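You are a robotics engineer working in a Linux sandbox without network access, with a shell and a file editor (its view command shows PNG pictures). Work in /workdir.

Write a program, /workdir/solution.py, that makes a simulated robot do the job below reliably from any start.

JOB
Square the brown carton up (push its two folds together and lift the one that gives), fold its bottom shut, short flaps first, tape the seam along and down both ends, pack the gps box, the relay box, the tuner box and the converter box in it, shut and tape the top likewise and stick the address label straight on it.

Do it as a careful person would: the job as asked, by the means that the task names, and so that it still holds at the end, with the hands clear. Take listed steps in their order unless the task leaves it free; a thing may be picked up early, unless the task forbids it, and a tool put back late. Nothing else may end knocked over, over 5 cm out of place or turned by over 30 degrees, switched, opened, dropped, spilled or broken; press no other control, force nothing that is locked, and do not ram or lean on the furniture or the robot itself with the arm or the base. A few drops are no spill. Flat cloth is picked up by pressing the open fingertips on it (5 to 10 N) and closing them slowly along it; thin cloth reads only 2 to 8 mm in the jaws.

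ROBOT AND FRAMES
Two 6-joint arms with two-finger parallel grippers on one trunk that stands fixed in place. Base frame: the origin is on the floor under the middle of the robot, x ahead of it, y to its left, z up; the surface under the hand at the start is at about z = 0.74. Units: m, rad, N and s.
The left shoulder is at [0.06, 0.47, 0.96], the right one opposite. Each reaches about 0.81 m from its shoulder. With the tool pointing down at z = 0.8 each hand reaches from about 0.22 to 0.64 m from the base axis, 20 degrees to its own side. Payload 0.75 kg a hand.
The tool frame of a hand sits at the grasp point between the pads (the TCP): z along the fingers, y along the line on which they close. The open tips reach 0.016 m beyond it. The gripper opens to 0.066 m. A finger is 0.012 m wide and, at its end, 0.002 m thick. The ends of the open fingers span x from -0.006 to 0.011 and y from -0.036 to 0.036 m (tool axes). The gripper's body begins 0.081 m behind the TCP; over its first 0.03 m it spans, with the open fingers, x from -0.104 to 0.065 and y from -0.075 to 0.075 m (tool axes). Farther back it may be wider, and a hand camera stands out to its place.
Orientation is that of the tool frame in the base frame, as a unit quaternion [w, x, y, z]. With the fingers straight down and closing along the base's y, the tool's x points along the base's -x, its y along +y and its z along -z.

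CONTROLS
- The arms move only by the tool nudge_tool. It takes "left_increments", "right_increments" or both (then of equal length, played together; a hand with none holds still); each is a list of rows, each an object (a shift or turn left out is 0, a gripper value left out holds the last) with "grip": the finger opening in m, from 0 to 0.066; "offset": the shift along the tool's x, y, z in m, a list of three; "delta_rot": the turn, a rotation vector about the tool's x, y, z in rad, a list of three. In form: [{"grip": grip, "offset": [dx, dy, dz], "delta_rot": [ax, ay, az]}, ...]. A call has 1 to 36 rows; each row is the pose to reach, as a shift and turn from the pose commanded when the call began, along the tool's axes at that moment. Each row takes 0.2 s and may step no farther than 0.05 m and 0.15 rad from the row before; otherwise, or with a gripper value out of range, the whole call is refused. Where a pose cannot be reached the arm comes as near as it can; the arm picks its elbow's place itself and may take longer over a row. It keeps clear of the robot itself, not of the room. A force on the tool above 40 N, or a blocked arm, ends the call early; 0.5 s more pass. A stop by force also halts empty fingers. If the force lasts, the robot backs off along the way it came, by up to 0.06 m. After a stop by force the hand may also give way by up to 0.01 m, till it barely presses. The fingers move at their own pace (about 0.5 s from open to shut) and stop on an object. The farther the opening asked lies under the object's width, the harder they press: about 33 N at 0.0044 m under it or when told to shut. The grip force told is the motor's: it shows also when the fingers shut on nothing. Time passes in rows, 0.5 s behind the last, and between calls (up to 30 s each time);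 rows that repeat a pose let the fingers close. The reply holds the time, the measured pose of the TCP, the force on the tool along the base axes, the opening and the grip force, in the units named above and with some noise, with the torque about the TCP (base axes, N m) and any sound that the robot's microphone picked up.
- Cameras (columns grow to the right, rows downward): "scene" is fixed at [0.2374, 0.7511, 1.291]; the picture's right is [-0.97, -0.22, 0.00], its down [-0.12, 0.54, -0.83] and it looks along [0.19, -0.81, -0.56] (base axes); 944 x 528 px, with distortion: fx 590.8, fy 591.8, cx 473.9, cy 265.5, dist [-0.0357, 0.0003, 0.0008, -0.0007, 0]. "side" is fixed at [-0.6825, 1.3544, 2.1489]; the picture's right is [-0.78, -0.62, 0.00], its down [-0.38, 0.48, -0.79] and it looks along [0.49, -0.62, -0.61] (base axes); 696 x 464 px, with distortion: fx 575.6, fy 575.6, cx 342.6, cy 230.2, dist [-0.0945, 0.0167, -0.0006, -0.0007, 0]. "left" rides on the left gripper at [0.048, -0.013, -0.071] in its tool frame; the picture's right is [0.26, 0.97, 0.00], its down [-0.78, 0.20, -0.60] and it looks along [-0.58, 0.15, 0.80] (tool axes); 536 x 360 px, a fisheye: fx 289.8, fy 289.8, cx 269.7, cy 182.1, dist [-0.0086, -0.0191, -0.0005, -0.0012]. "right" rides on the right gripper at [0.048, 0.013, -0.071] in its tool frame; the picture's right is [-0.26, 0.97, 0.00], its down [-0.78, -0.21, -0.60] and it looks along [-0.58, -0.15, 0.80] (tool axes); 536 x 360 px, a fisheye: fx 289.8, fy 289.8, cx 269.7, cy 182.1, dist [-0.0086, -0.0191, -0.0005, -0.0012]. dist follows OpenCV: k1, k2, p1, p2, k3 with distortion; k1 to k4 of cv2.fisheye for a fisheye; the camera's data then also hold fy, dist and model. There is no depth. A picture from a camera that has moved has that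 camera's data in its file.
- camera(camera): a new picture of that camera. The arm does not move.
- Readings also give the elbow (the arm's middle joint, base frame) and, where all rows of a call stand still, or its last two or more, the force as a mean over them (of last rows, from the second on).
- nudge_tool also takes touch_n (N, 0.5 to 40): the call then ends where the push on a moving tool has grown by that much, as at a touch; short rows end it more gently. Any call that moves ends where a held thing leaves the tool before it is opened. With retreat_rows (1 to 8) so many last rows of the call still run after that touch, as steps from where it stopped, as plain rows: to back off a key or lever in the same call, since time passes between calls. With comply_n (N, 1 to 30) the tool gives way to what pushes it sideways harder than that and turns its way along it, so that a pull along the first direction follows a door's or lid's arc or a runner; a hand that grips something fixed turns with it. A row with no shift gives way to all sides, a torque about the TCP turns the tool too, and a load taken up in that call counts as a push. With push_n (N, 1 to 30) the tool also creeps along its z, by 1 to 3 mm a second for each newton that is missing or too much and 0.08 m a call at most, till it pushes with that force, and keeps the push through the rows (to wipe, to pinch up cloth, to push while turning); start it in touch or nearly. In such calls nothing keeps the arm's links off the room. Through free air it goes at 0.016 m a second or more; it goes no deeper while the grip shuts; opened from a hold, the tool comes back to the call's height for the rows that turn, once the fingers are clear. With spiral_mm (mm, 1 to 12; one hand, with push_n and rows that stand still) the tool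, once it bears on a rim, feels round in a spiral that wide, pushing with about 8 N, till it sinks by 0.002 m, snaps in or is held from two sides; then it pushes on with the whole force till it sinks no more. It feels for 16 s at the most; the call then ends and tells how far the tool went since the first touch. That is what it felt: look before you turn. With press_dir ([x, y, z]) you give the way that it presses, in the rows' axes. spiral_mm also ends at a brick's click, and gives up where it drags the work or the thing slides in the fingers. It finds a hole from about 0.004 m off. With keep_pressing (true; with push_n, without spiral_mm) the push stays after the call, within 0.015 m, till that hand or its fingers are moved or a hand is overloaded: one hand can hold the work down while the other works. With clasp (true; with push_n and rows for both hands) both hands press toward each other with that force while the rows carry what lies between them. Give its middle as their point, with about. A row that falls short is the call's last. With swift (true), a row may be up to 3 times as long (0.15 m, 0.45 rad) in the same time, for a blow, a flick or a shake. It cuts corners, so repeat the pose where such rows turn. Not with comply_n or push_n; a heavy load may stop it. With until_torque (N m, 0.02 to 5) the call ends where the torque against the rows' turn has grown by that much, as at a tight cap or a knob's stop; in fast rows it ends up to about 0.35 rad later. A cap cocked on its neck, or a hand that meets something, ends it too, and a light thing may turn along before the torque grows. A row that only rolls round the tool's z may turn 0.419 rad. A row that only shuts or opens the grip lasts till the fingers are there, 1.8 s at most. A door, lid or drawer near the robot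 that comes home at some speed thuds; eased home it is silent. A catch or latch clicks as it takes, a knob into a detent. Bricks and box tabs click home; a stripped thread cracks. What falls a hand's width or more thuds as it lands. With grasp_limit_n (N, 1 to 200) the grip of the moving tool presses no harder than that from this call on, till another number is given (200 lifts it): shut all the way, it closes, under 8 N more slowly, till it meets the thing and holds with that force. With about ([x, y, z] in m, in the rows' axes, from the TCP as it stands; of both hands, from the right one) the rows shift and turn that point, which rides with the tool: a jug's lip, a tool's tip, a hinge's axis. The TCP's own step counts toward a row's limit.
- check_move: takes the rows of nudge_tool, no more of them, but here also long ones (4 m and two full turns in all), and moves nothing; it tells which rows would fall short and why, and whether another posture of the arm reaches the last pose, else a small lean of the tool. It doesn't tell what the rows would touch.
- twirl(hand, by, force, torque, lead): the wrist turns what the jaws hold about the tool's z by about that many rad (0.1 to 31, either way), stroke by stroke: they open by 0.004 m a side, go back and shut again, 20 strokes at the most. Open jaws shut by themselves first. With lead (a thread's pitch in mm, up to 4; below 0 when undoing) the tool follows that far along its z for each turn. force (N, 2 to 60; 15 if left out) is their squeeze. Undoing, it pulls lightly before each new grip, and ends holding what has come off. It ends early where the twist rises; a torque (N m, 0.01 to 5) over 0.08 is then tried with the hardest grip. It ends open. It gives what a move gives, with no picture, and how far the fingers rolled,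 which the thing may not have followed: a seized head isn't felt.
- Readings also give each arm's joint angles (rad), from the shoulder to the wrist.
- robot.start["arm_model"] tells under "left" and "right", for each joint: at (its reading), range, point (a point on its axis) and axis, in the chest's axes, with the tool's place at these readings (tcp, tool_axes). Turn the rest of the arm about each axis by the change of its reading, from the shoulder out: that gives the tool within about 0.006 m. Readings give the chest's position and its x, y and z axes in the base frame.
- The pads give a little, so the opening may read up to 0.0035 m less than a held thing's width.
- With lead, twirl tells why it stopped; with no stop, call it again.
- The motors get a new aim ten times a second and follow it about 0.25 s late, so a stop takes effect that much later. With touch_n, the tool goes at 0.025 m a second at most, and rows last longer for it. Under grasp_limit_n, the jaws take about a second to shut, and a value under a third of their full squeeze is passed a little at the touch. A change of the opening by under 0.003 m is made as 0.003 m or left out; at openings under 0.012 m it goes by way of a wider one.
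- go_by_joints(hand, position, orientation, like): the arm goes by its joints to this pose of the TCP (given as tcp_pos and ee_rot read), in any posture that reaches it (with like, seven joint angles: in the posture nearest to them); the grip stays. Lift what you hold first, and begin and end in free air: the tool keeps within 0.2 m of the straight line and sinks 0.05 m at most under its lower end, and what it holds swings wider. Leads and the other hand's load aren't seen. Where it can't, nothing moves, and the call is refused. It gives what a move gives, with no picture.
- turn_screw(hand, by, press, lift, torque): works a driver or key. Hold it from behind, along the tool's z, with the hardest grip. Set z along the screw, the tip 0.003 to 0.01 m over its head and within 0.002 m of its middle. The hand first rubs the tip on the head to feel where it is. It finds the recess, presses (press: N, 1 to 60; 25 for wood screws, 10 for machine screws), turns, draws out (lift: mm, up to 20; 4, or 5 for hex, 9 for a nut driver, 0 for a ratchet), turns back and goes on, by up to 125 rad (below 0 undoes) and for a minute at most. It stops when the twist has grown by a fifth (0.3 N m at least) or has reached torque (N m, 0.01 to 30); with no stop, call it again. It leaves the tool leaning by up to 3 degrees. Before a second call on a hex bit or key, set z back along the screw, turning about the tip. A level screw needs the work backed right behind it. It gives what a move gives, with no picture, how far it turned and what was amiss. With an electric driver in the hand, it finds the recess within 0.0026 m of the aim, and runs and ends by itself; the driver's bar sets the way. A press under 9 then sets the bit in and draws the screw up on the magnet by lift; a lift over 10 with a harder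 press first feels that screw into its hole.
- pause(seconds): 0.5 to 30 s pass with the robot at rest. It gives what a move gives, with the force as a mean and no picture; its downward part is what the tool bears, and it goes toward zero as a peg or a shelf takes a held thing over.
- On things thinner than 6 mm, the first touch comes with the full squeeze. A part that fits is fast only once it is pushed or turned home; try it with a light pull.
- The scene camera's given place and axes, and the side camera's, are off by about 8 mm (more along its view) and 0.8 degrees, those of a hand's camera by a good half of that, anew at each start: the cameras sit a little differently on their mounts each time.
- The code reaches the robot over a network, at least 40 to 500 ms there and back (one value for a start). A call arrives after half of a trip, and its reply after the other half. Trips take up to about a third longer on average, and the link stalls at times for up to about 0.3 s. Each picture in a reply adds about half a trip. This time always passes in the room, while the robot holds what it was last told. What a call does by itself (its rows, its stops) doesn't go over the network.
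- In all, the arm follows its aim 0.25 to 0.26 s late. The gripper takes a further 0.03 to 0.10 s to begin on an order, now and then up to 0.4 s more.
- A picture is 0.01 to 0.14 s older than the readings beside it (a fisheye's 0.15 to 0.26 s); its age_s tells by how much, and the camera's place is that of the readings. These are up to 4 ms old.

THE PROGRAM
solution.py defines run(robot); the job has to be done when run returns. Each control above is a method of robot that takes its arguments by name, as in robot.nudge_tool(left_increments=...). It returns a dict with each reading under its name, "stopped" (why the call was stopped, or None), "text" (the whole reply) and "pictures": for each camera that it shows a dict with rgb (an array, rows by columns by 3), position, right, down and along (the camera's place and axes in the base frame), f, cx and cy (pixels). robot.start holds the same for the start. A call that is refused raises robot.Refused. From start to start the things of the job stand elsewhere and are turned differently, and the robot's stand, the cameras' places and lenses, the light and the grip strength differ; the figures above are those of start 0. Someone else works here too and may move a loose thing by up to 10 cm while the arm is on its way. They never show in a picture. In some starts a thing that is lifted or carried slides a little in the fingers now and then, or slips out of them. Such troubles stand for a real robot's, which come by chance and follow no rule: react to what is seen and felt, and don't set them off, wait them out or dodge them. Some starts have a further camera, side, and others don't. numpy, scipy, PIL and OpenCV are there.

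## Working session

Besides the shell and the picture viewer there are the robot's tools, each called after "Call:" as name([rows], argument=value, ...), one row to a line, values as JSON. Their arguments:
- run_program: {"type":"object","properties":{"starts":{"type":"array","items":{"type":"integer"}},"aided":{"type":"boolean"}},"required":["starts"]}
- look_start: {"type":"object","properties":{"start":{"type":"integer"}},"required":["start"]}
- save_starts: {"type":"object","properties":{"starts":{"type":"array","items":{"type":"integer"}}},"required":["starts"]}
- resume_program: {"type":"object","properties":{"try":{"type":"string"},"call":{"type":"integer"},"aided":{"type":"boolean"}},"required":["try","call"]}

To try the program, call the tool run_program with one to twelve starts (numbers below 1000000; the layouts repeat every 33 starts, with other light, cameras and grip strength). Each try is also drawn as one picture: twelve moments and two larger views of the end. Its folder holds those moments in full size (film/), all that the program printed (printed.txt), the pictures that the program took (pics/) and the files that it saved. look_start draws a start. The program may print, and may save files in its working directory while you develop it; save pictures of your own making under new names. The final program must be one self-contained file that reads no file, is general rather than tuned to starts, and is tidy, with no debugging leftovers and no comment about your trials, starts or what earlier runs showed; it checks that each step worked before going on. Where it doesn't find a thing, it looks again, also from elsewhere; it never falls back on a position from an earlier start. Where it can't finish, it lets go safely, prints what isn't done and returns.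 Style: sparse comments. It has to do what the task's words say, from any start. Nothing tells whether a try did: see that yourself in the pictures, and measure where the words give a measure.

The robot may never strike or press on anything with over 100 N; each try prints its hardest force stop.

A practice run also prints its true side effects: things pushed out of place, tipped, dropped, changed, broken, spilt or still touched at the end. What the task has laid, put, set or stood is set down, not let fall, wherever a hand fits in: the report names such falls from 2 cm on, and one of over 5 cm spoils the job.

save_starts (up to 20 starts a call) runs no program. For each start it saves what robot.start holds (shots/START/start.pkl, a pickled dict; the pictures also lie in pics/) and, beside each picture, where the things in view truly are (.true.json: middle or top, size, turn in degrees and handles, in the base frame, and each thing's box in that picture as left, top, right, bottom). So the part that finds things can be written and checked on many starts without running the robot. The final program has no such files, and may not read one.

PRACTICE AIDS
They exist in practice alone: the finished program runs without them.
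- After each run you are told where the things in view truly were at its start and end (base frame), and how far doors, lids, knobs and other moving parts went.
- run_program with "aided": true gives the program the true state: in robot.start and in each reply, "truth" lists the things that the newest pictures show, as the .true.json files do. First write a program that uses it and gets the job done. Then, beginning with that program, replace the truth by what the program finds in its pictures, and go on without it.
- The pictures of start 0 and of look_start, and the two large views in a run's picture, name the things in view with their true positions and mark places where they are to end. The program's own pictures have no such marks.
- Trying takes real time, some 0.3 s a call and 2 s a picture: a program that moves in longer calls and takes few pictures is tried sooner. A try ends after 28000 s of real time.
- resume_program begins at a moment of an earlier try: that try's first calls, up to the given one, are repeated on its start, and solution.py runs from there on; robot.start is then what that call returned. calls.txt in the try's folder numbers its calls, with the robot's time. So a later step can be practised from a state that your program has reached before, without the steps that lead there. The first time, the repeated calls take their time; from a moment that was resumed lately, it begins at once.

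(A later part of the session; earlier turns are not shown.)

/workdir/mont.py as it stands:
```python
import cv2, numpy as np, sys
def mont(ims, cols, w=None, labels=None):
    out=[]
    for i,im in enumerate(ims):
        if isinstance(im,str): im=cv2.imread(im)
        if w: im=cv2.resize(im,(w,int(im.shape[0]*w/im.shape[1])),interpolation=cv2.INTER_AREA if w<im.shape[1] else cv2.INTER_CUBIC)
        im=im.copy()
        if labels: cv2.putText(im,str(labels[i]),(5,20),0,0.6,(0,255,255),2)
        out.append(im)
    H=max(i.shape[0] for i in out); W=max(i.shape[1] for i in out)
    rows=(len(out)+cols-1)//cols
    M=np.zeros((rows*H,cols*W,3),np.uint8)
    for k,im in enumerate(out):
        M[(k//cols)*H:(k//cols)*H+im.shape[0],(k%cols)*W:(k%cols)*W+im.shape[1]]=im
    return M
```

```bash
cd /workdir; ls; wc -l *.py
```

```text
an1.py
ba0.py
ba1.py
ba2.py
ba3.py
cam.py
core.py
dev.py
dry.py
e1.py
e2.py
e3.py
e4.py
e5.py
e6.py
e7.py
fv.py
kin.py
lay.py
lib0.py
lib1.py
lp.py
mk
mont.py
pics
pl.py
pv.py
runs
shots
solution.py
st1.py
st2.py
st3.py
start0
v
   23 an1.py
   32 ba0.py
   35 ba1.py
   39 ba2.py
   22 ba3.py
   35 cam.py
  297 core.py
  104 dev.py
   39 dry.py
   24 e1.py
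   20 e2.py
   31 e3.py
   49 e4.py
   49 e5.py
   23 e6.py
    4 e7.py
    7 fv.py
   51 kin.py
   15 lay.py
   84 lib0.py
  143 lib1.py
    8 lp.py
   15 mont.py
    6 pl.py
   11 pv.py
  516 solution.py
   63 st1.py
    3 st2.py
   45 st3.py
 1793 total
```

```bash
cd /workdir; cat core.py
```

```text
from collections import namedtuple

import cv2
import numpy as np
from numpy.linalg import norm
from scipy.spatial.transform import Rotation

HANDS = ("left", "right")
UP = np.array([0.0, 0.0, 1.0])


class Failed(Exception):
    pass


# ---------------------------------------------------------------- geometry

def vec(*a):
    return np.array(a, float)


def unit(v):
    return v / norm(v, axis=-1, keepdims=True)


def wrap(deg, period=360):
    return (deg + period / 2) % period - period / 2


def cos(deg):
    return np.cos(np.radians(deg))


def sin(deg):
    return np.sin(np.radians(deg))


def rot(v):
    return cv2.Rodrigues(np.asarray(v, float))[0]


def rotvec(R):
    return Rotation.from_matrix(R).as_rotvec()


def Rx(deg):
    c, s = cos(deg), sin(deg)
    return np.array([[1, 0, 0], [0, c, -s], [0, s, c]])


def Ry(deg):
    c, s = cos(deg), sin(deg)
    return np.array([[c, 0, s], [0, 1, 0], [-s, 0, c]])


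def Rz(deg):
    c, s = cos(deg), sin(deg)
    return np.array([[c, -s, 0], [s, c, 0], [0, 0, 1]])


def pose(p=(0, 0, 0), R=np.eye(3)):
    T = np.eye(4)
    T[:3, :3], T[:3, 3] = R, p
    return T


def inv(T):
    return pose(-T[:3, :3].T @ T[:3, 3], T[:3, :3].T)


def apply(T, points):
    return np.asarray(points, float) @ T[:3, :3].T + T[:3, 3]


def shifted(T, d):
    return pose(T[:3, 3] + d, T[:3, :3])


def heading(v):
    return np.degrees(np.arctan2(v[1], v[0]))


def blend(A, B, t):
    Ra = A[:3, :3]
    return pose(A[:3, 3] * (1 - t) + B[:3, 3] * t, Ra @ rot(rotvec(Ra.T @ B[:3, :3]) * t))


def gap(A, B):
    return norm(A[:3, 3] - B[:3, 3]), norm(rotvec(A[:3, :3].T @ B[:3, :3]))


def pointing(azimuth, pitch, roll=0):
    """Tool attitude; at roll 0 the jaws close level and the camera is underneath."""
    return Rz(azimuth) @ Ry(pitch + 90) @ Rz(roll)


def tips_at(p, R, side=0.0):
    """Tool pose that puts the finger ends, or a point `side` along the jaws from them, at p."""
    return pose(p - R @ vec(0, side, TIP), R)


# -------------------------------------------------------------- kinematics

SIDE = {"left": -1, "right": 1}
SHOULDER = {"left": vec(0.06, 0.47, 0.96), "right": vec(0.06, -0.47, 0.96)}
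UPPER, FORE, HAND = np.hypot(0.3, 0.05955), 0.3, 0.1997
CRANK = np.arctan2(0.05955, 0.3)
LOW = vec(-3.05, -1.81, 0.04, -3.05, -1.83, -3.05)
HIGH = vec(3.05, 1.22, 3.10, 3.05, 2.19, 3.05)
TIP, OPEN = 0.016, 0.066
# Where the soft joints come to rest beside their aim: under gravity, and by friction.
SAG = vec(0, 0.013, 0.011, 0, -0.002, 0)
DRAG = vec(0.0022, 0.0095, 0.008, 0.002, 0.004, 0.003)
STIFF = vec(70, 265, 225, 90, 200, 10)
NO_PUSH = np.zeros(3)


def forward(hand, q):
    s, d = SIDE[hand], np.degrees(q)
    waist = Rz(s * d[0])
    elbow = SHOULDER[hand] + UPPER * waist @ vec(np.sin(q[1] + CRANK), 0, np.cos(q[1] + CRANK))
    fore = waist @ Ry(d[1] + d[2] - 90)
    R = fore @ Rx(s * d[3]) @ Ry(d[4]) @ Rx(s * d[5]) @ Ry(90)
    return pose(elbow + FORE * fore[:, 0] + HAND * R[:, 2], R)


def inverse(hand, T, flip=1):
    s, R = SIDE[hand], T[:3, :3]
    w = T[:3, 3] - HAND * R[:, 2] - SHOULDER[hand]
    d = norm(w)
    if not 0.08 < d < UPPER + FORE - 0.002:
        return None
    yaw = np.arctan2(w[1], w[0])
    q1 = np.arccos(w[2] / d) - np.arccos((UPPER ** 2 + d * d - FORE ** 2) / (2 * UPPER * d)) - CRANK
    q2 = np.pi + CRANK - np.arccos((UPPER ** 2 + FORE ** 2 - d * d) / (2 * UPPER * FORE))
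    M = (Rz(np.degrees(yaw)) @ Ry(np.degrees(q1 + q2) - 90)).T @ R @ Ry(-90)
    return vec(s * yaw, q1, q2, s * np.arctan2(flip * M[1, 0], -flip * M[2, 0]),
               flip * np.arccos(np.clip(M[0, 0], -1, 1)), s * np.arctan2(flip * M[0, 1], flip * M[0, 2]))


def jacobian(hand, q):
    """How the finger ends move with each joint."""
    def tips(q):
        return apply(forward(hand, q), (0, 0, TIP))
    return np.column_stack([(tips(q + d) - tips(q - d)) / 2e-4 for d in 1e-4 * np.eye(6)])


class Arm:
    """One arm. Poses are true ones: the readings corrected by `offsets` and `shift`."""

    def __init__(self, hand):
        self.hand, self.flip = hand, 1
        self.offsets, self.shift = np.zeros(6), np.zeros(3)
        self.trim, self.slip, self.push = np.zeros(6), np.zeros(6), NO_PUSH
        self.mount = self.read = self.aim = self.sent = self.width = self.force = None

    def true_pose(self, q):
        return shifted(forward(self.hand, q + self.offsets), self.shift)

    def joints(self, T, flip=0):
        q = inverse(self.hand, shifted(T, -self.shift), flip or self.flip)
        if q is None:
            return None
        q = q - self.offsets
        return q if np.all(q > LOW + 0.02) and np.all(q < HIGH - 0.02) else None

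    def need(self, T, flip=0):
        q = self.joints(T, flip)
        if q is None:
            raise Failed("the %s hand cannot reach %s" % (self.hand, T[:3, 3].round(3)))
        return q

    @property
    def at(self):
        return self.true_pose(self.read)

    @property
    def goal(self):
        return self.true_pose(self.aim)

    @property
    def lag(self):
        return self.goal[:3, 3] - self.at[:3, 3]

    def command(self, q, push=NO_PUSH):
        """The pose to send so that the arm stands at q and bears on the work with `push`."""
        self.slip = np.clip(self.slip + (q - self.aim) / 0.004, -1, 1)
        self.aim, self.push = q, push
        bend = jacobian(self.hand, q).T @ push / STIFF if push.any() else 0
        return forward(self.hand, q - SAG + DRAG * self.slip + self.trim + bend)


Way = namedtuple("Way", "pose grip push", defaults=(None, NO_PUSH))


class Bot:
    def __init__(self, robot):
        self.robot = robot
        self.arm = {h: Arm(h) for h in HANDS}
        self.left, self.right = self.arm["left"], self.arm["right"]
        self.take(robot.start)
        for h in HANDS:
            self.sync(h)

    def take(self, reply):
        self.reply = reply
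        for h, arm in self.arm.items():
            arm.read = np.delete(reply[h + "_joint angles"], 2)
            arm.width = reply[h + "_gripper_width"]
            arm.force = np.array(reply[h + "_ft_force"])

    def sync(self, hand):
        """Rows count from the commanded pose, so give the arm a known one where it stands."""
        self.jump(hand, self.arm[hand].read)

    def jump(self, hand, q):
        arm = self.arm[hand]
        arm.aim, arm.slip, arm.trim = arm.read, np.zeros(6), np.zeros(6)
        arm.flip = 1 if q[4] + arm.offsets[4] > 0 else -1
        arm.sent = arm.command(q)
        x, y, z, w = Rotation.from_matrix(arm.sent[:3, :3]).as_quat().tolist()
        self.take(self.robot.go_by_joints(hand=hand, position=arm.sent[:3, 3].tolist(), orientation=[w, x, y, z],
                                          like=np.insert(q, 2, 0).tolist()))

    def play(self, rows, **options):
        """rows: for each hand, equally many (joints, grip, push)."""
        for first in range(0, len(next(iter(rows.values()))), 36):
            call = {}
            for h, part in rows.items():
                arm, base = self.arm[h], inv(self.arm[h].sent)
                call[h + "_increments"] = out = []
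                for q, grip, push in part[first:first + 36]:
                    arm.sent = arm.command(q, push)
                    step = base @ arm.sent
                    out.append({"offset": step[:3, 3].tolist(), "delta_rot": rotvec(step[:3, :3]).tolist()})
                    if grip is not None:
                        out[-1]["grip"] = float(grip)
            self.take(self.robot.nudge_tool(**call, **options))
            why = self.reply["stopped"] or next((k for k in self.reply if "out of reach" in k), None)
            if why:
                for h in rows:
                    self.sync(h)
                raise Failed(why)

    def move(self, speed=0.17, by_joints=0, hold=1, squeeze=None, **paths):
        """Each hand gets a pose, a Way or a list of them; the hands pass their waypoints together.
        With by_joints they go by their joints, and its sign tells which way the wrist is to bend."""
        for h in paths if by_joints else ():
            self.arm[h].flip = by_joints
        paths = {h: [w if isinstance(w, Way) else Way(w) for w in (p if isinstance(p, list) else [p])]
                 for h, p in paths.items()}
        rows = {h: [(self.arm[h].aim, None, self.arm[h].push)] for h in paths}
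        for k in range(max(map(len, paths.values()))):
            ends = {h: p[min(k, len(p) - 1)] for h, p in paths.items()}
            legs = {h: self.leg(self.arm[h], rows[h][-1][0], w.pose, by_joints) for h, w in ends.items()}
            n = max(self.rows_needed(self.arm[h], legs[h], speed) + int(norm(w.push - rows[h][-1][2]) / 3)
                    for h, w in ends.items())
            for h, w in ends.items():
                was = rows[h][-1][2]
                rows[h] += [(legs[h](t), w.grip, was + (w.push - was) * t) for t in np.arange(1, n + 1) / n]
        self.play({h: r[1:] + r[-1:] * hold for h, r in rows.items()}, **({"grasp_limit_n": squeeze} if squeeze else {}))

    @staticmethod
    def leg(arm, q0, T, by_joints):
        q1, T0 = arm.need(T), arm.true_pose(q0)
        if by_joints:
            return lambda t: q0 + (q1 - q0) * t
        return lambda t: arm.need(blend(T0, T, t))

    @staticmethod
    def rows_needed(arm, leg, speed):
        qs = [leg(t) for t in np.linspace(0, 1, 7)]
        Ts = [forward(arm.hand, q) for q in qs]
        far, turn = 6 * np.max([gap(a, b) for a, b in zip(Ts, Ts[1:])], axis=0)
        swing = 6 * np.abs(np.diff(qs, axis=0)).max()
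        if swing > 6 * 2.5:
            raise Failed("the %s wrist would pass its limit" % arm.hand)
        return max(1, int(np.ceil(max(far / (0.2 * speed), turn / 0.11, swing / 0.2) - 0.05)))

    def settle(self, *hands, tol=0.001):
        """In free air, trim away what is left between aim and reading."""
        for _ in range(2):
            arms = [self.arm[h] for h in hands if norm(self.arm[h].lag) > tol]
            for arm in arms:
                arm.trim = np.clip(arm.trim + 0.8 * (arm.aim - arm.read), -0.03, 0.03)
            if arms:
                self.play({arm.hand: [(arm.aim, None, NO_PUSH)] * 2 for arm in arms})

    def bear(self, hand, push, reach=0.02):
        """Press on what the hand touches, following it by up to `reach` where it gives way."""
        arm, way, gone = self.arm[hand], unit(push), 0.0
        for _ in range(4):
            step = min(-arm.lag @ way, reach - gone)
            if abs(step) < 0.001 and np.allclose(arm.push, push):
                break
            gone += step
            self.move(speed=0.05, **{hand: Way(shifted(arm.goal, way * step), push=push)})
```

```bash
cd /workdir; cat dev.py st1.py st2.py st3.py e7.py; cat mk dry.py
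```

```text
# ------------------------------------------------------------ development only
import pickle, glob, traceback
np.set_printoptions(precision=4, suppress=True, linewidth=200)
CAL34 = {'left': (vec(1.5, 1.2, -2.2, 15., -17.3, 32.) / 1000, vec(0, 0.0005, 0.0016)),
         'right': (vec(-1.8, -2.4, -1.8, -12.8, 7.9, 40.7) / 1000, vec(0, 0.002, -0.0016))}
TRUTH = {}
STATES = []


import io
class Pk(pickle.Pickler):
    def persistent_id(s, o): return o.__name__ if isinstance(o, type) and globals().get(o.__name__) is o and o.__module__ == __name__ else None
class Upk(pickle.Unpickler):
    def persistent_load(s, n): return globals()[n]
def dumps(o):
    f = io.BytesIO(); Pk(f, 2).dump(o); return f.getvalue()
def loads(d): return Upk(io.BytesIO(d)).load()


class Spy:
    def __init__(s, robot):
        s.r, s.start, s.Refused, s.n, s.t = robot, robot.start, robot.Refused, 0, 0
        s.note(robot.start)

    def note(s, r):
        for t in r.get('truth', []): TRUTH[t['name']] = t
        s.fresh = r.get('truth', [])
        s.t = r.get('t', s.t)

    def __getattr__(s, k):
        def call(**kw):
            r = getattr(s.r, k)(**kw); s.n += 1; s.note(r)
            extra = {k: v for k, v in r.items() if k not in s.start and 'allow a turn' not in k and 'mean' not in k and 'so far' not in k}
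            if extra and k == 'nudge_tool': print('EXTRA', extra)
            return r
        return call


def short(name):
    return ''.join('k' if w == 'back' else w[0] for w in name.split()[2:])


def show(b, tag='', hands=HANDS):
    o = '%s [%d t%.0f]' % (tag, b.robot.n, b.robot.t)
    for h in hands:
        a = b.arm[h]; o += ' %s%d,%d,%d F%d,%d,%d' % (h[0], *(a.lag * 1000).round(), *a.force.round())
        if np.abs(a.aim - a.read).max() > 0.15: o += ' dq%s' % (a.aim - a.read).round(2)
    T = sorted(b.robot.fresh, key=lambda t: t['name'])
    o += ' | ' + ' '.join('%s=%.0f' % (short(t['name']), t['now']) for t in T if 'now' in t and abs(t['now']) > 1.5 and short(t['name']) not in ('kw',))
    print(o, *['%s y%s t%s' % (t['centre'], t['yaw'], t['tilt']) for t in T if t['name'] == 'brown carton'])
    r = b.robot; b.robot = None; rep = b.reply; b.reply = None
    STATES.append((r.n, tag, dumps(b.__dict__), dict(TRUTH))); b.robot, b.reply = r, rep


def snap(b, *names):
    for n in names: b.robot.camera(camera=n)


def fresh(robot, cls=None):
    b = (cls or Bot)(Spy(robot))
    for h in HANDS: b.arm[h].offsets, b.arm[h].shift = CAL34[h]
    return b


def resumed(robot, run, n, cls=None):
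    S = pickle.load(open(glob.glob('/workdir/runs/%s*/states.pkl' % run)[0], 'rb'))
    STATES.extend(e for e in S if e[0] <= n); e = STATES[-1]; assert e[0] == n, [x[0] for x in S]
    b = object.__new__(cls or Bot); b.__dict__.update(loads(e[2])); TRUTH.update(e[3])
    b.robot = Spy(robot); b.robot.n = n; b.reply = robot.start
    for a in b.arm.values(): a.push = getattr(a, 'push', NO_PUSH); a.flip = getattr(a, 'flip', 1)
    return b


def safe(f):
    def run(robot):
        try: f(robot)
        except Exception: t = traceback.format_exc().splitlines(); print([l.split()[-3] + l.split()[-1] for l in t if 'solution.py' in l], t[-1])
        finally: pickle.dump(STATES, open('states.pkl', 'wb'))
    return run


def carton_truth():
    t = TRUTH['brown carton']; c = t['centre']
    return pose((c[0], c[1], 0.74), Rz(t['yaw'] + 90))
def upright_truth():
    t = TRUTH['brown carton']; R = Rz(t['yaw'] + 90); l, r = TRUTH['brown carton left wall']['centre'], TRUTH['brown carton right wall']['centre']
    c = (np.array(l) + r) / 2
    return pose((c[0], c[1], t['centre'][2] + 0.0505), Rz(heading(np.array(l) - r) - 90))
def gun_truth(R0):
    from scipy.optimize import least_squares
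    GC, GH = vec(-0.141, 0.05, 0), vec(-0.235, 0.033, 0)
    t = TRUTH['red tape gun']; c = vec(*t['centre']); d = c - vec(*t['handles'][0])
    def f(x):
        R = rot(x) @ R0; y = np.radians(t['yaw'])
        return np.r_[(R @ (GC - GH) - d) / 0.096, np.arccos(np.clip(R[2, 2], -1, 1)) - np.radians(t['tilt']), 0.3 * (R[1, 0] * np.cos(y) - R[0, 0] * np.sin(y)) * np.hypot(R[0, 0], R[1, 0]), 0.01 * x]
    R = rot(least_squares(f, np.zeros(3) + 0.01).x) @ R0
    return pose(c - R @ GC, R)
def gun_show(b, H, B=np.eye(4)):
    if not any(t['name'] == 'red tape gun' for t in b.robot.fresh): print('   gun unseen'); return H
    G = gun_truth((b.right.at @ inv(H))[:3, :3]); D = inv(b.right.at @ inv(H)) @ G; L = inv(B) @ G
    print('   roller', (L[:3, 3] * 1000).round(), 'el %.0f' % np.degrees(np.arctan2(-L[2, 0], L[2, 1])), 'off', (D[:3, 3] * 1000).round(), np.degrees(rotvec(D[:3, :3])).round(), 'w%.1f' % (b.right.width * 1000), b.reply['right_wrist_torque'])
    return inv(G) @ b.right.at
CORNER = vec(0.0105, 0, TIP)
def edge(p, R): return pose(p - R @ CORNER, R)
def cp(T): return apply(T, CORNER)
def cz(a): return cp(a.at)[2]
def creep(b, h, z):
    a = b.arm[h]
    for _ in range(7):
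        e = z - cz(a)
        if e < 0.0005: break
        b.move(speed=0.03, **{h: shifted(a.goal, UP * min(0.8 * e, 0.004))})
def square(b):
    R = b.right
    C = carton_truth(); Y = C[:3, 1]
    def L(y, z, p=78.5): return C @ edge(vec(0, y, z), pointing(-90, p, 180))
    def Rt(y, z, p=83): return C @ edge(vec(0.005, y, z), pointing(90, p, 180))
    b.move(left=shifted(b.left.goal, UP * 0.05), right=shifted(b.right.goal, UP * 0.05))
    b.move(by_joints=1, left=Way(L(0.116, 0.08), 0), right=Way(Rt(-0.266, 0.08), 0))
    b.move(left=L(0.116, 0.02), right=Rt(-0.266, 0.02))
    b.move(speed=0.04, left=Way(L(0.116, 0.004), push=-UP * 7), right=Rt(-0.266, 0.005)); show(b, 'down')
    b.move(speed=0.03, right=Way(Rt(-0.25, 0.005), push=Y * 4)); show(b, 'close up')
    y0 = apply(inv(C), cp(R.at))[1]
    c = 0.0042
    b.move(speed=0.04, right=[Rt(y0 - 0.004, 0.006), Way(Rt(y0 - 0.004, 0.001), push=-UP * 3)]); show(b, 'table')
    z0 = cz(R)
    b.move(speed=0.03, right=shifted(R.goal, UP * (c + z0 - cp(R.goal)[2] - 0.003)))
    creep(b, 'right', z0 + c)
    b.play({'right': [(R.aim + vec(0.05 * t, 0, 0, 0, 0, 0), None, NO_PUSH) for t in (0.2, 0.4, 0.6, 0.8, 1, 1)]}); show(b, 'preload'); print(cz(R) - z0)
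    _, y0, z0 = apply(inv(C), cp(R.at))
    def arc(a, s=0, p=83, f=5):
        return Way(Rt(y0 + 0.15 * (1 - cos(a)) - s, z0 + 0.15 * sin(a) - 0.005 + 0.003 * min(a / 45, 1), p), push=(Y * cos(a) - UP * sin(a)) * f)
    GL = b.left.goal
    span = lambda: norm(cp(R.at) - cp(b.left.at))
    b.move(speed=0.04, right=[Way(R.at, push=Y * 7), Way(arc(12).pose, push=Y * 8)]); d0 = span()
    for a, f in ((12, 20), (28, 20)):
        b.move(speed=0.04, hold=2, right=Way(arc(a).pose, push=(Y - UP * sin(a / 2)) * f), left=Way(GL, push=-UP * 4 - Y * (f - 8) * 0.7)); show(b, 'push %d %.1f' % (f, (d0 - span()) * 1000))
    if d0 - span() < 0.006 and b.right.force.any() and "Fake" not in str(b.robot.r): return
    b.move(speed=0.06, right=arc(30, f=7), left=Way(L(0.116, 0.007, 75), push=-Y * 6)); show(b, 'arc30')
    s = 0.09
    def stop(a, s, p, up=0.0): return Way(L(0.116 - s - up * cos(a), 0.007 + up * sin(a), p), push=-Y * 7 * (cos(a) + 0.4 * sin(a)))
    b.move(speed=0.06, right=[arc(40, 0.02, 83, 7), arc(52, 0.045, 80, 7), arc(64, 0.07, 77, 7)], left=[stop(40, 0.02, 73), stop(52, 0.045, 73), stop(64, 0.07, 68)]); show(b, 'arc64')
    b.move(speed=0.06, right=[arc(80, s, 75, 8)], left=[stop(80, s, 55, 0.02)]); show(b, 'arc80')
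    b.move(left=[L(0.16 - s, 0.06, 55), L(0.26 - s, 0.2, 55)], right=arc(90, s, 75, 8)); show(b, 'left away')
    b.move(speed=0.06, right=[arc(105, s, 75, 7), arc(120, s, 75, 4)]); show(b, 'arc120')
    b.move(speed=0.06, hold=12, right=[arc(135, s, 75, 4)]); show(b, 'arc135')
    b.move(speed=0.08, right=[shifted(arc(120, s, 75, 0).pose, UP * 0.005), shifted(arc(100, s, 75, 0).pose, UP * 0.03)]); show(b, 'off')

def clasp(K, phi, half, f=0.0, lean=35):
    out = {}
    for h, s in (('left', 1), ('right', -1)):
        R = Ry(phi) @ pointing(-90 * s, lean, 0)
        out[h] = Way(K @ pose(vec(0, s * half, 0) - R @ vec(-0.0055, 0, TIP), R), OPEN, -s * f * K[:3, 1])
    return out
def both(ways): return {h: [w[h] for w in ways] for h in HANDS}
def turn(b, K0, K1, a0, a1, top):
    b.move(by_joints=-1, **clasp(shifted(K0, UP * 0.15), a0, 0.2)); show(b, 'by')
    b.move(**both([clasp(K0, a0, 0.135)])); b.settle(*HANDS); show(b, 'beside')
    b.move(speed=0.05, **both([clasp(K0, a0, 0.1135), clasp(K0, a0, 0.1135, 7)])); show(b, 'clasped')
    def at(t):
        K = blend(K0, K1, t); K[2, 3] = top; return clasp(K, a0 + (a1 - a0) * t, 0.1135, 7)
    b.move(speed=0.1, **both([at(0)])); show(b, 'lifted')
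    b.move(speed=0.1, **both([at(t) for t in np.linspace(0, 1, 7)[1:]])); show(b, 'turned')
    b.move(speed=0.05, **clasp(K1, a1, 0.1135, 7)); show(b, 'set')
    b.move(speed=0.05, **both([clasp(K1, a1, 0.1135, 0), clasp(K1, a1, 0.14)])); show(b, 'let go')
def pinch(K, pitch, grip=None, back=0.0):
    R = pointing(0, pitch, 0)
    return {h: Way(K @ pose(vec(0, s * 0.11, 0) - back * R[:, 2], R), grip) for h, s in (('left', 1), ('right', -1))}
def finger(B, p, R, side=0.0, grip=0, push=NO_PUSH):
    return Way(B @ pose(vec(*p) - R @ (CORNER + vec(0, side, 0)), R), grip, B[:3, :3] @ push)
def holdway(B, y, z, f=0, pitch=40, x=0):
    return finger(B, (x, y, z), pointing(-90, pitch), 0, OPEN, -UP * f)
def fold_shorts(b, B):
    def shorts(a, r=0.047, f=0):
        y, z = 0.11 - r * sin(a) + 0.002 * cos(a), -0.0035 + r * cos(a) + 0.002 * sin(a)
        pitch = np.interp(a, (60, 100, 150), (30, 40, 70))
        return {h: finger(B, (0, s * y, z), pointing(-90 * s, pitch), push=vec(0, -s * cos(a), -sin(a)) * f) for h, s in (('left', 1), ('right', -1))}
    b.move(**{h: shifted(b.arm[h].goal, B[:3, 1] * 0.06 * s + UP * 0.02) for h, s in (('left', 1), ('right', -1))})
    b.move(by_joints=1, **shorts(-35, 0.075)); show(b, 'by')
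    b.move(speed=0.12, **both([shorts(a, np.interp(a, (90, 150), (0.05, 0.025)), np.interp(a, (0, 20, 90, 155), (0, 3, 4, 9))) for a in (*range(-15, 141, 15), 155)])); show(b, 'shorts in')
    b.take(b.robot.pause(seconds=12))
    b.move(**both([shorts(120, 0.03), shorts(80), shorts(20, 0.11)])); show(b, 'shorts off')
def fold_longs(b, B):
    def near(a, r=0.064, f=0):
        p = vec(-0.075 + r * sin(a) - 0.005 * cos(a), np.interp(a, (45, 90), (0, -0.035)), r * cos(a) + 0.002 * sin(a))
        return finger(B, p, pointing(90 - np.interp(a, (45, 90), (22, 5)), np.interp(a, (30, 80), (25, 43))), push=vec(cos(a), 0, -sin(a)) * f)
    def far(a, r=0.05, f=0, y=0.0):
        p = vec(0.075 - r * sin(a) + 0.002 * cos(a), y, r * cos(a) + 0.002 * sin(a))
        return finger(B, p, pointing(-90, 44), 0.033, OPEN, vec(-cos(a), 0, -sin(a)) * f)
    b.move(left=[far(0, 0.11), far(-12, 0.1), far(-20)], right=[near(0, 0.11), near(-10, 0.1), near(-12)]); show(b, 'beside')
    b.move(speed=0.08, left=[far(0, f=1), far(8, f=5), far(12, f=6), far(12, f=6)], right=[near(a, f=f) for a, f in ((0, 1), (15, 5), (30, 6), (45, 6))]); show(b, 'half')
    b.move(speed=0.08, left=[far(12, f=5), far(10, f=4), far(8, f=2)], right=[near(a, r, f) for a, r, f in ((60, 0.058, 7), (75, 0.05, 8), (90, 0.043, 12))]); show(b, 'near in')
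    b.bear('right', -UP * 16); show(b, 'anchor')
    b.move(speed=0.08, left=[far(5, 0.062, 1, 0.02)] + [far(a, 0.062, 7, 0.02) for a in (20, 35, 50)]); show(b, 'far half')
    b.move(speed=0.08, left=[far(a, r, f, y) for a, r, f, y in ((65, 0.055, 8, 0.025), (80, 0.047, 9, 0.035), (90, 0.042, 12, 0.04))]); show(b, 'far in')
    b.bear('left', -UP * 18); show(b, 'held')
    b.move(right=[shifted(near(90, 0.043).pose, UP * 0.03), shifted(near(90, 0.043).pose, vec(0, -0.12, 0.07))]); show(b, 'right off')
def gunR(az, el, up=90): return Rz(az) @ Ry(el) @ Rx(up)
GRASP = pose((-0.2, 0.033, -0.005), pointing(0, 90, 180))
def fetch(b):
    G0 = gun_truth(np.eye(3)); az = heading(G0[:3, 0]); p = G0[:3, 3]
    def rolled(t):
        R = gunR(az - 25 * t * t, 55 * t ** 0.8, 8 + 82 * t); c = abs(R[2, 2])
        return pose((p[0], p[1], 0.74 + 0.029 * c + 0.0125 * np.sqrt(1 - c * c)), R) @ GRASP
    T = G0 @ GRASP; T[:3, :3] = rolled(0)[:3, :3]
    b.move(right=Way(pose((0.4, -0.34, 0.98), pointing(25, 60, 0)), 0.055), by_joints=1)
    b.jump('right', b.right.need(T @ pose((0, 0, -0.19)), -1)); show(b, 'jumped')
    b.move(right=T @ pose((0, 0, -0.06))); b.settle('right'); show(b, 'over gun')
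    b.move(speed=0.08, right=T); show(b, 'at gun')
    b.move(hold=5, squeeze=200, right=Way(T, 0)); show(b, 'gripped'); gun_show(b, GRASP)
    b.move(speed=0.1, right=[rolled(t) for t in (0.05, 0.15, 0.3, 0.45)]); gun_show(b, GRASP)
    b.move(speed=0.1, right=[rolled(t) for t in (0.6, 0.75, 0.9, 1)]); gun_show(b, GRASP)
    b.move(right=pose((p[0] - 0.08, p[1], 0.86), gunR(-50, 90)) @ GRASP); show(b, 'gun up'); b.H = gun_show(b, GRASP)
@safe
def run(robot):
    b = resumed(robot, '057', 49)
    B = upright_truth(); fold_longs(b, B); snap(b, 'scene')
#!/bin/bash
cat core.py dev.py $@ > solution.py
# kinematic dry run of solution.py:  dry.py [run call]
import sys,pickle,glob,runpy,numpy as np,os
G=runpy.run_path('/workdir/solution.py'); globals().update(G)
class Fake:
    class Refused(Exception): pass
    def __init__(s):
        s.start=pickle.load(open('/workdir/shots/1/start.pkl','rb')); s.t=0
        import lay; s.truth=list(lay.things(1).values())
        s.q={h:np.delete(s.start[h+'_joint angles'],2) for h in HANDS}; s.g={h:0.066 for h in HANDS}
        s.cmd={h:forward(h,s.q[h]) for h in HANDS}
        if len(sys.argv)>2:
            e=[e for e in pickle.load(open(glob.glob('/workdir/runs/%s*/states.pkl'%sys.argv[1])[0],'rb')) if e[0]<=int(sys.argv[2])][-1]
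            d=loads(e[2]); s.truth=list(e[3].values())
            for h in HANDS: s.q[h]=d['arm'][h].read; s.cmd[h]=d['arm'][h].sent
        s.start=s.reply()
    def reply(s):
        r=dict(s.start); r.update(t=s.t,truth=s.truth,stopped=None)
        for h in HANDS: r[h+'_joint angles']=np.insert(s.q[h],2,0).tolist(); r[h+'_gripper_width']=s.g[h]
        return r
    def go(s,h,T):
        c=[inverse(h,T,f) for f in (1,-1)]
        if c[0] is None: print('DRY out of reach',h,T[:3,3]); return
        q=min(c,key=lambda q:np.abs(q-s.q[h]).sum())+SAG
        if np.abs(q-s.q[h]).max()>0.3: print('DRY jump',h,s.q[h],q)
        s.q[h]=q; s.cmd[h]=T
    def go_by_joints(s,hand,position,orientation,like):
        w,x,y,z=orientation; s.q[hand]=np.delete(like,2); s.go(hand,pose(position,Rotation.from_quat([x,y,z,w]).as_matrix())); s.t+=1; return s.reply()
    def nudge_tool(s,**k):
        for h in HANDS:
            rows=k.get(h+'_increments'); T0=s.cmd[h]
            for r in rows or []:
                T=T0@pose(r['offset'],rot(r['delta_rot'])); d=gap(T,s.cmd[h])
                if d[0]>0.05 or d[1]>0.15: print('DRY row too long',h,d)
                s.go(h,T); s.g[h]=r.get('grip',s.g[h])
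            if rows: n=len(rows)
        s.t+=n*0.2+0.7; return s.reply()
    def camera(s,**k): return s.reply()
    def pause(s,**k): return s.reply()
f=Fake(); os.chdir('/tmp'); run(f)
```

```bash
cd /workdir; cat runs/058_start34/printed.txt; cat runs/058_start34/calls.txt | tail -12 | cut -c1-200; ls runs/058_start34 runs/058_start34/film; cat runs/057_start34/printed.txt; cat fv.py lp.py
```

```text
beside [50 t112] l-1,-2,2 F1,-1,2 r1,-1,0 F0,0,2 | lbf=91 lw=90 rbf=91 rw=90 [0.332, -0.037, 0.866] y-80.0 t90
half [51 t115] l0,-2,11 F11,-4,1 r4,-2,4 F-6,-3,3 | kbf=8 fbf=49 ftf=4 lbf=91 lw=88 rbf=91 rw=88 [0.326, -0.035, 0.866] y-78.0 t90
near in [52 t117] l6,3,1 F-4,5,-1 r1,-1,2 F-3,-2,14 | kbf=2 fbf=90 ftf=7 lbf=91 lw=87 rbf=91 rw=87 [0.319, -0.038, 0.866] y-77.0 t90
anchor [53 t118] l6,3,1 F-3,4,-2 r1,-1,0 F0,-1,19 | kbf=2 fbf=90 ftf=7 lbf=91 lw=87 rbf=91 rw=87 [0.318, -0.038, 0.866] y-77.0 t90
far half [54 t120] l-7,-6,3 F12,-4,5 r3,-2,2 F-3,-1,19 | kbf=6 fbf=90 ftf=19 lbf=92 lw=87 rbf=91 rw=88 [0.299, -0.043, 0.862] y-76.0 t89
far in [55 t122] l-4,4,-16 F6,-7,28 r3,-2,2 F0,0,18 | kbf=5 fbf=90 ftf=19 lbf=94 lw=88 rbf=91 rw=88 [0.296, -0.045, 0.862] y-75.0 t89
held [57 t125] l-1,-1,0 F6,-7,16 r2,-1,5 F0,1,16 | kbf=3 fbf=90 ftf=19 lbf=94 lw=88 rbf=92 rw=88 [0.293, -0.045, 0.862] y-75.0 t89
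right off [58 t128] l-3,-3,0 F3,-2,18 r-1,0,2 F6,2,0 | kbf=5 ktf=-4 fbf=53 lbf=91 lw=90 rbf=91 rw=90 [0.295, -0.045, 0.864] y-76.0 t89
48 106.2 s pause
49 109.6 s nudge_tool
50 112.0 s nudge_tool
51 114.7 s nudge_tool
52 116.9 s nudge_tool
53 118.0 s nudge_tool
54 120.2 s nudge_tool
55 122.2 s nudge_tool
56 123.8 s nudge_tool
57 124.8 s nudge_tool
58 127.5 s nudge_tool
59 127.6 s camera
runs/058_start34:
calls.txt
film
film.png
pics
printed.txt
solution.py
states.pkl

runs/058_start34/film:
00_80s.png
01_89s.png
02_89s.png
03_106s.png
04_112s.png
05_112s.png
06_118s.png
07_118s.png
08_125s.png
09_128s.png
10_128s.png
11_128s.png
by [46 t89] l0,0,-1 F4,-2,0 r0,0,1 F2,0,1 | lw=90 rw=90 [0.334, -0.04, 0.866] y-80.0 t90
shorts in [47 t94] l2,0,4 F-1,-8,1 r3,-3,3 F-5,8,0 | lbf=150 lw=90 rbf=150 rw=90 [0.331, -0.037, 0.866] y-80.0 t90
shorts off [49 t110] l1,0,2 F0,0,-3 r0,0,6 F0,1,-3 | lbf=91 lw=90 rbf=91 rw=90 [0.332, -0.037, 0.866] y-80.0 t90
beside [50 t112] l0,-2,-1 F1,-1,1 r1,0,1 F1,0,1 | lbf=91 lw=90 rbf=91 rw=90 [0.332, -0.037, 0.866] y-80.0 t90
a0 [51 t113] l2,0,13 F8,-4,0 r0,0,0 F-4,-2,0 | kbf=2 fbf=2 lbf=91 lw=87 rbf=91 rw=87 [0.331, -0.036, 0.866] y-78.0 t90
a15 [52 t115] l-5,-5,12 F11,-5,-1 r4,-2,0 F-7,-3,2 | kbf=10 fbf=12 lbf=91 lw=87 rbf=91 rw=87 [0.33, -0.034, 0.866] y-78.0 t90
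a30 [53 t116] l-13,-11,7 F12,-1,2 r5,-3,0 F-8,-3,2 | kbf=14 fbf=29 ftf=3 lbf=91 lw=88 rbf=91 rw=88 [0.326, -0.033, 0.866] y-77.0 t90
a45 [54 t117] l-15,-12,2 F11,0,5 r7,-4,3 F-8,-3,3 | kbf=26 fbf=47 ftf=5 lbf=91 lw=88 rbf=91 rw=88 [0.324, -0.034, 0.866] y-77.0 t90
longs in [55 t120] l4,3,-6 F3,-5,13 r3,-3,6 F0,3,3 | kbf=33 ktf=-4 fbf=90 lbf=91 lw=92 rbf=91 rw=92 [0.29, -0.049, 0.866] y-73.0 t90
left up [56 t123] l-8,-5,-2 F5,-4,3 r3,-2,7 F-2,0,4 | kbf=22 ktf=-2 fbf=80 lbf=91 lw=87 rbf=91 rw=87 [0.272, -0.072, 0.866] y-61.0 t90
held [57 t126] l-11,-14,15 F4,2,7 r1,1,7 F-2,-2,7 | kbf=19 ktf=-6 fbf=71 lbf=91 lw=87 rbf=92 rw=87 [0.259, -0.087, 0.866] y-58.0 t90
right off [58 t128] l5,-6,23 F0,-1,2 r-1,2,1 F5,2,-1 | kbf=12 fbf=49 lbf=91 lw=87 rbf=92 rw=87 [0.255, -0.107, 0.866] y-52.0 t90
import sys,glob,cv2
from mont import *
# fv.py run idx,idx.. cols x0 y0 x1 y1 zoom
run=sorted(glob.glob('runs/%s*'%sys.argv[1]))[-1]; f=sorted(glob.glob(run+'/film/*.png'))
f=[f[int(i)] for i in sys.argv[2].split(',')]; c=int(sys.argv[3]); x0,y0,x1,y1=map(int,sys.argv[4:8]); z=float(sys.argv[8])
print(cv2.imread(f[0]).shape)
cv2.imwrite('v/a.png',mont([cv2.resize((255*(cv2.imread(x)[y0:y1,x0:x1]/255.)**0.7).astype('uint8'),None,fx=z,fy=z,interpolation=cv2.INTER_CUBIC) for x in f],c,None,[x.split('/')[-1][:-4] for x in f]))
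# last N pictures of the newest (or given) run -> v/a.png :  lp.py N cols zoom [filter] [run]
import cv2,glob,sys,numpy as np
n,c,z=int(sys.argv[1]),int(sys.argv[2]),float(sys.argv[3]); fl=sys.argv[4] if len(sys.argv)>4 else ''
r=sorted(glob.glob('runs/%s*'%(sys.argv[5] if len(sys.argv)>5 else '')))[-1]
fs=[f for f in sorted(glob.glob(r+'/pics/*.png')) if fl in f.split('/')[-1]][-n:]; print(r,[f.split('/')[-1] for f in fs])
ims=[cv2.resize(cv2.imread(f),(int(536*z),int(360*z)),interpolation=cv2.INTER_AREA if z<1 else cv2.INTER_CUBIC) for f in fs]
while len(ims)%c: ims.append(ims[0]*0)
cv2.imwrite('v/a.png',np.vstack([np.hstack(ims[i:i+c]) for i in range(0,len(ims),c)]))
```

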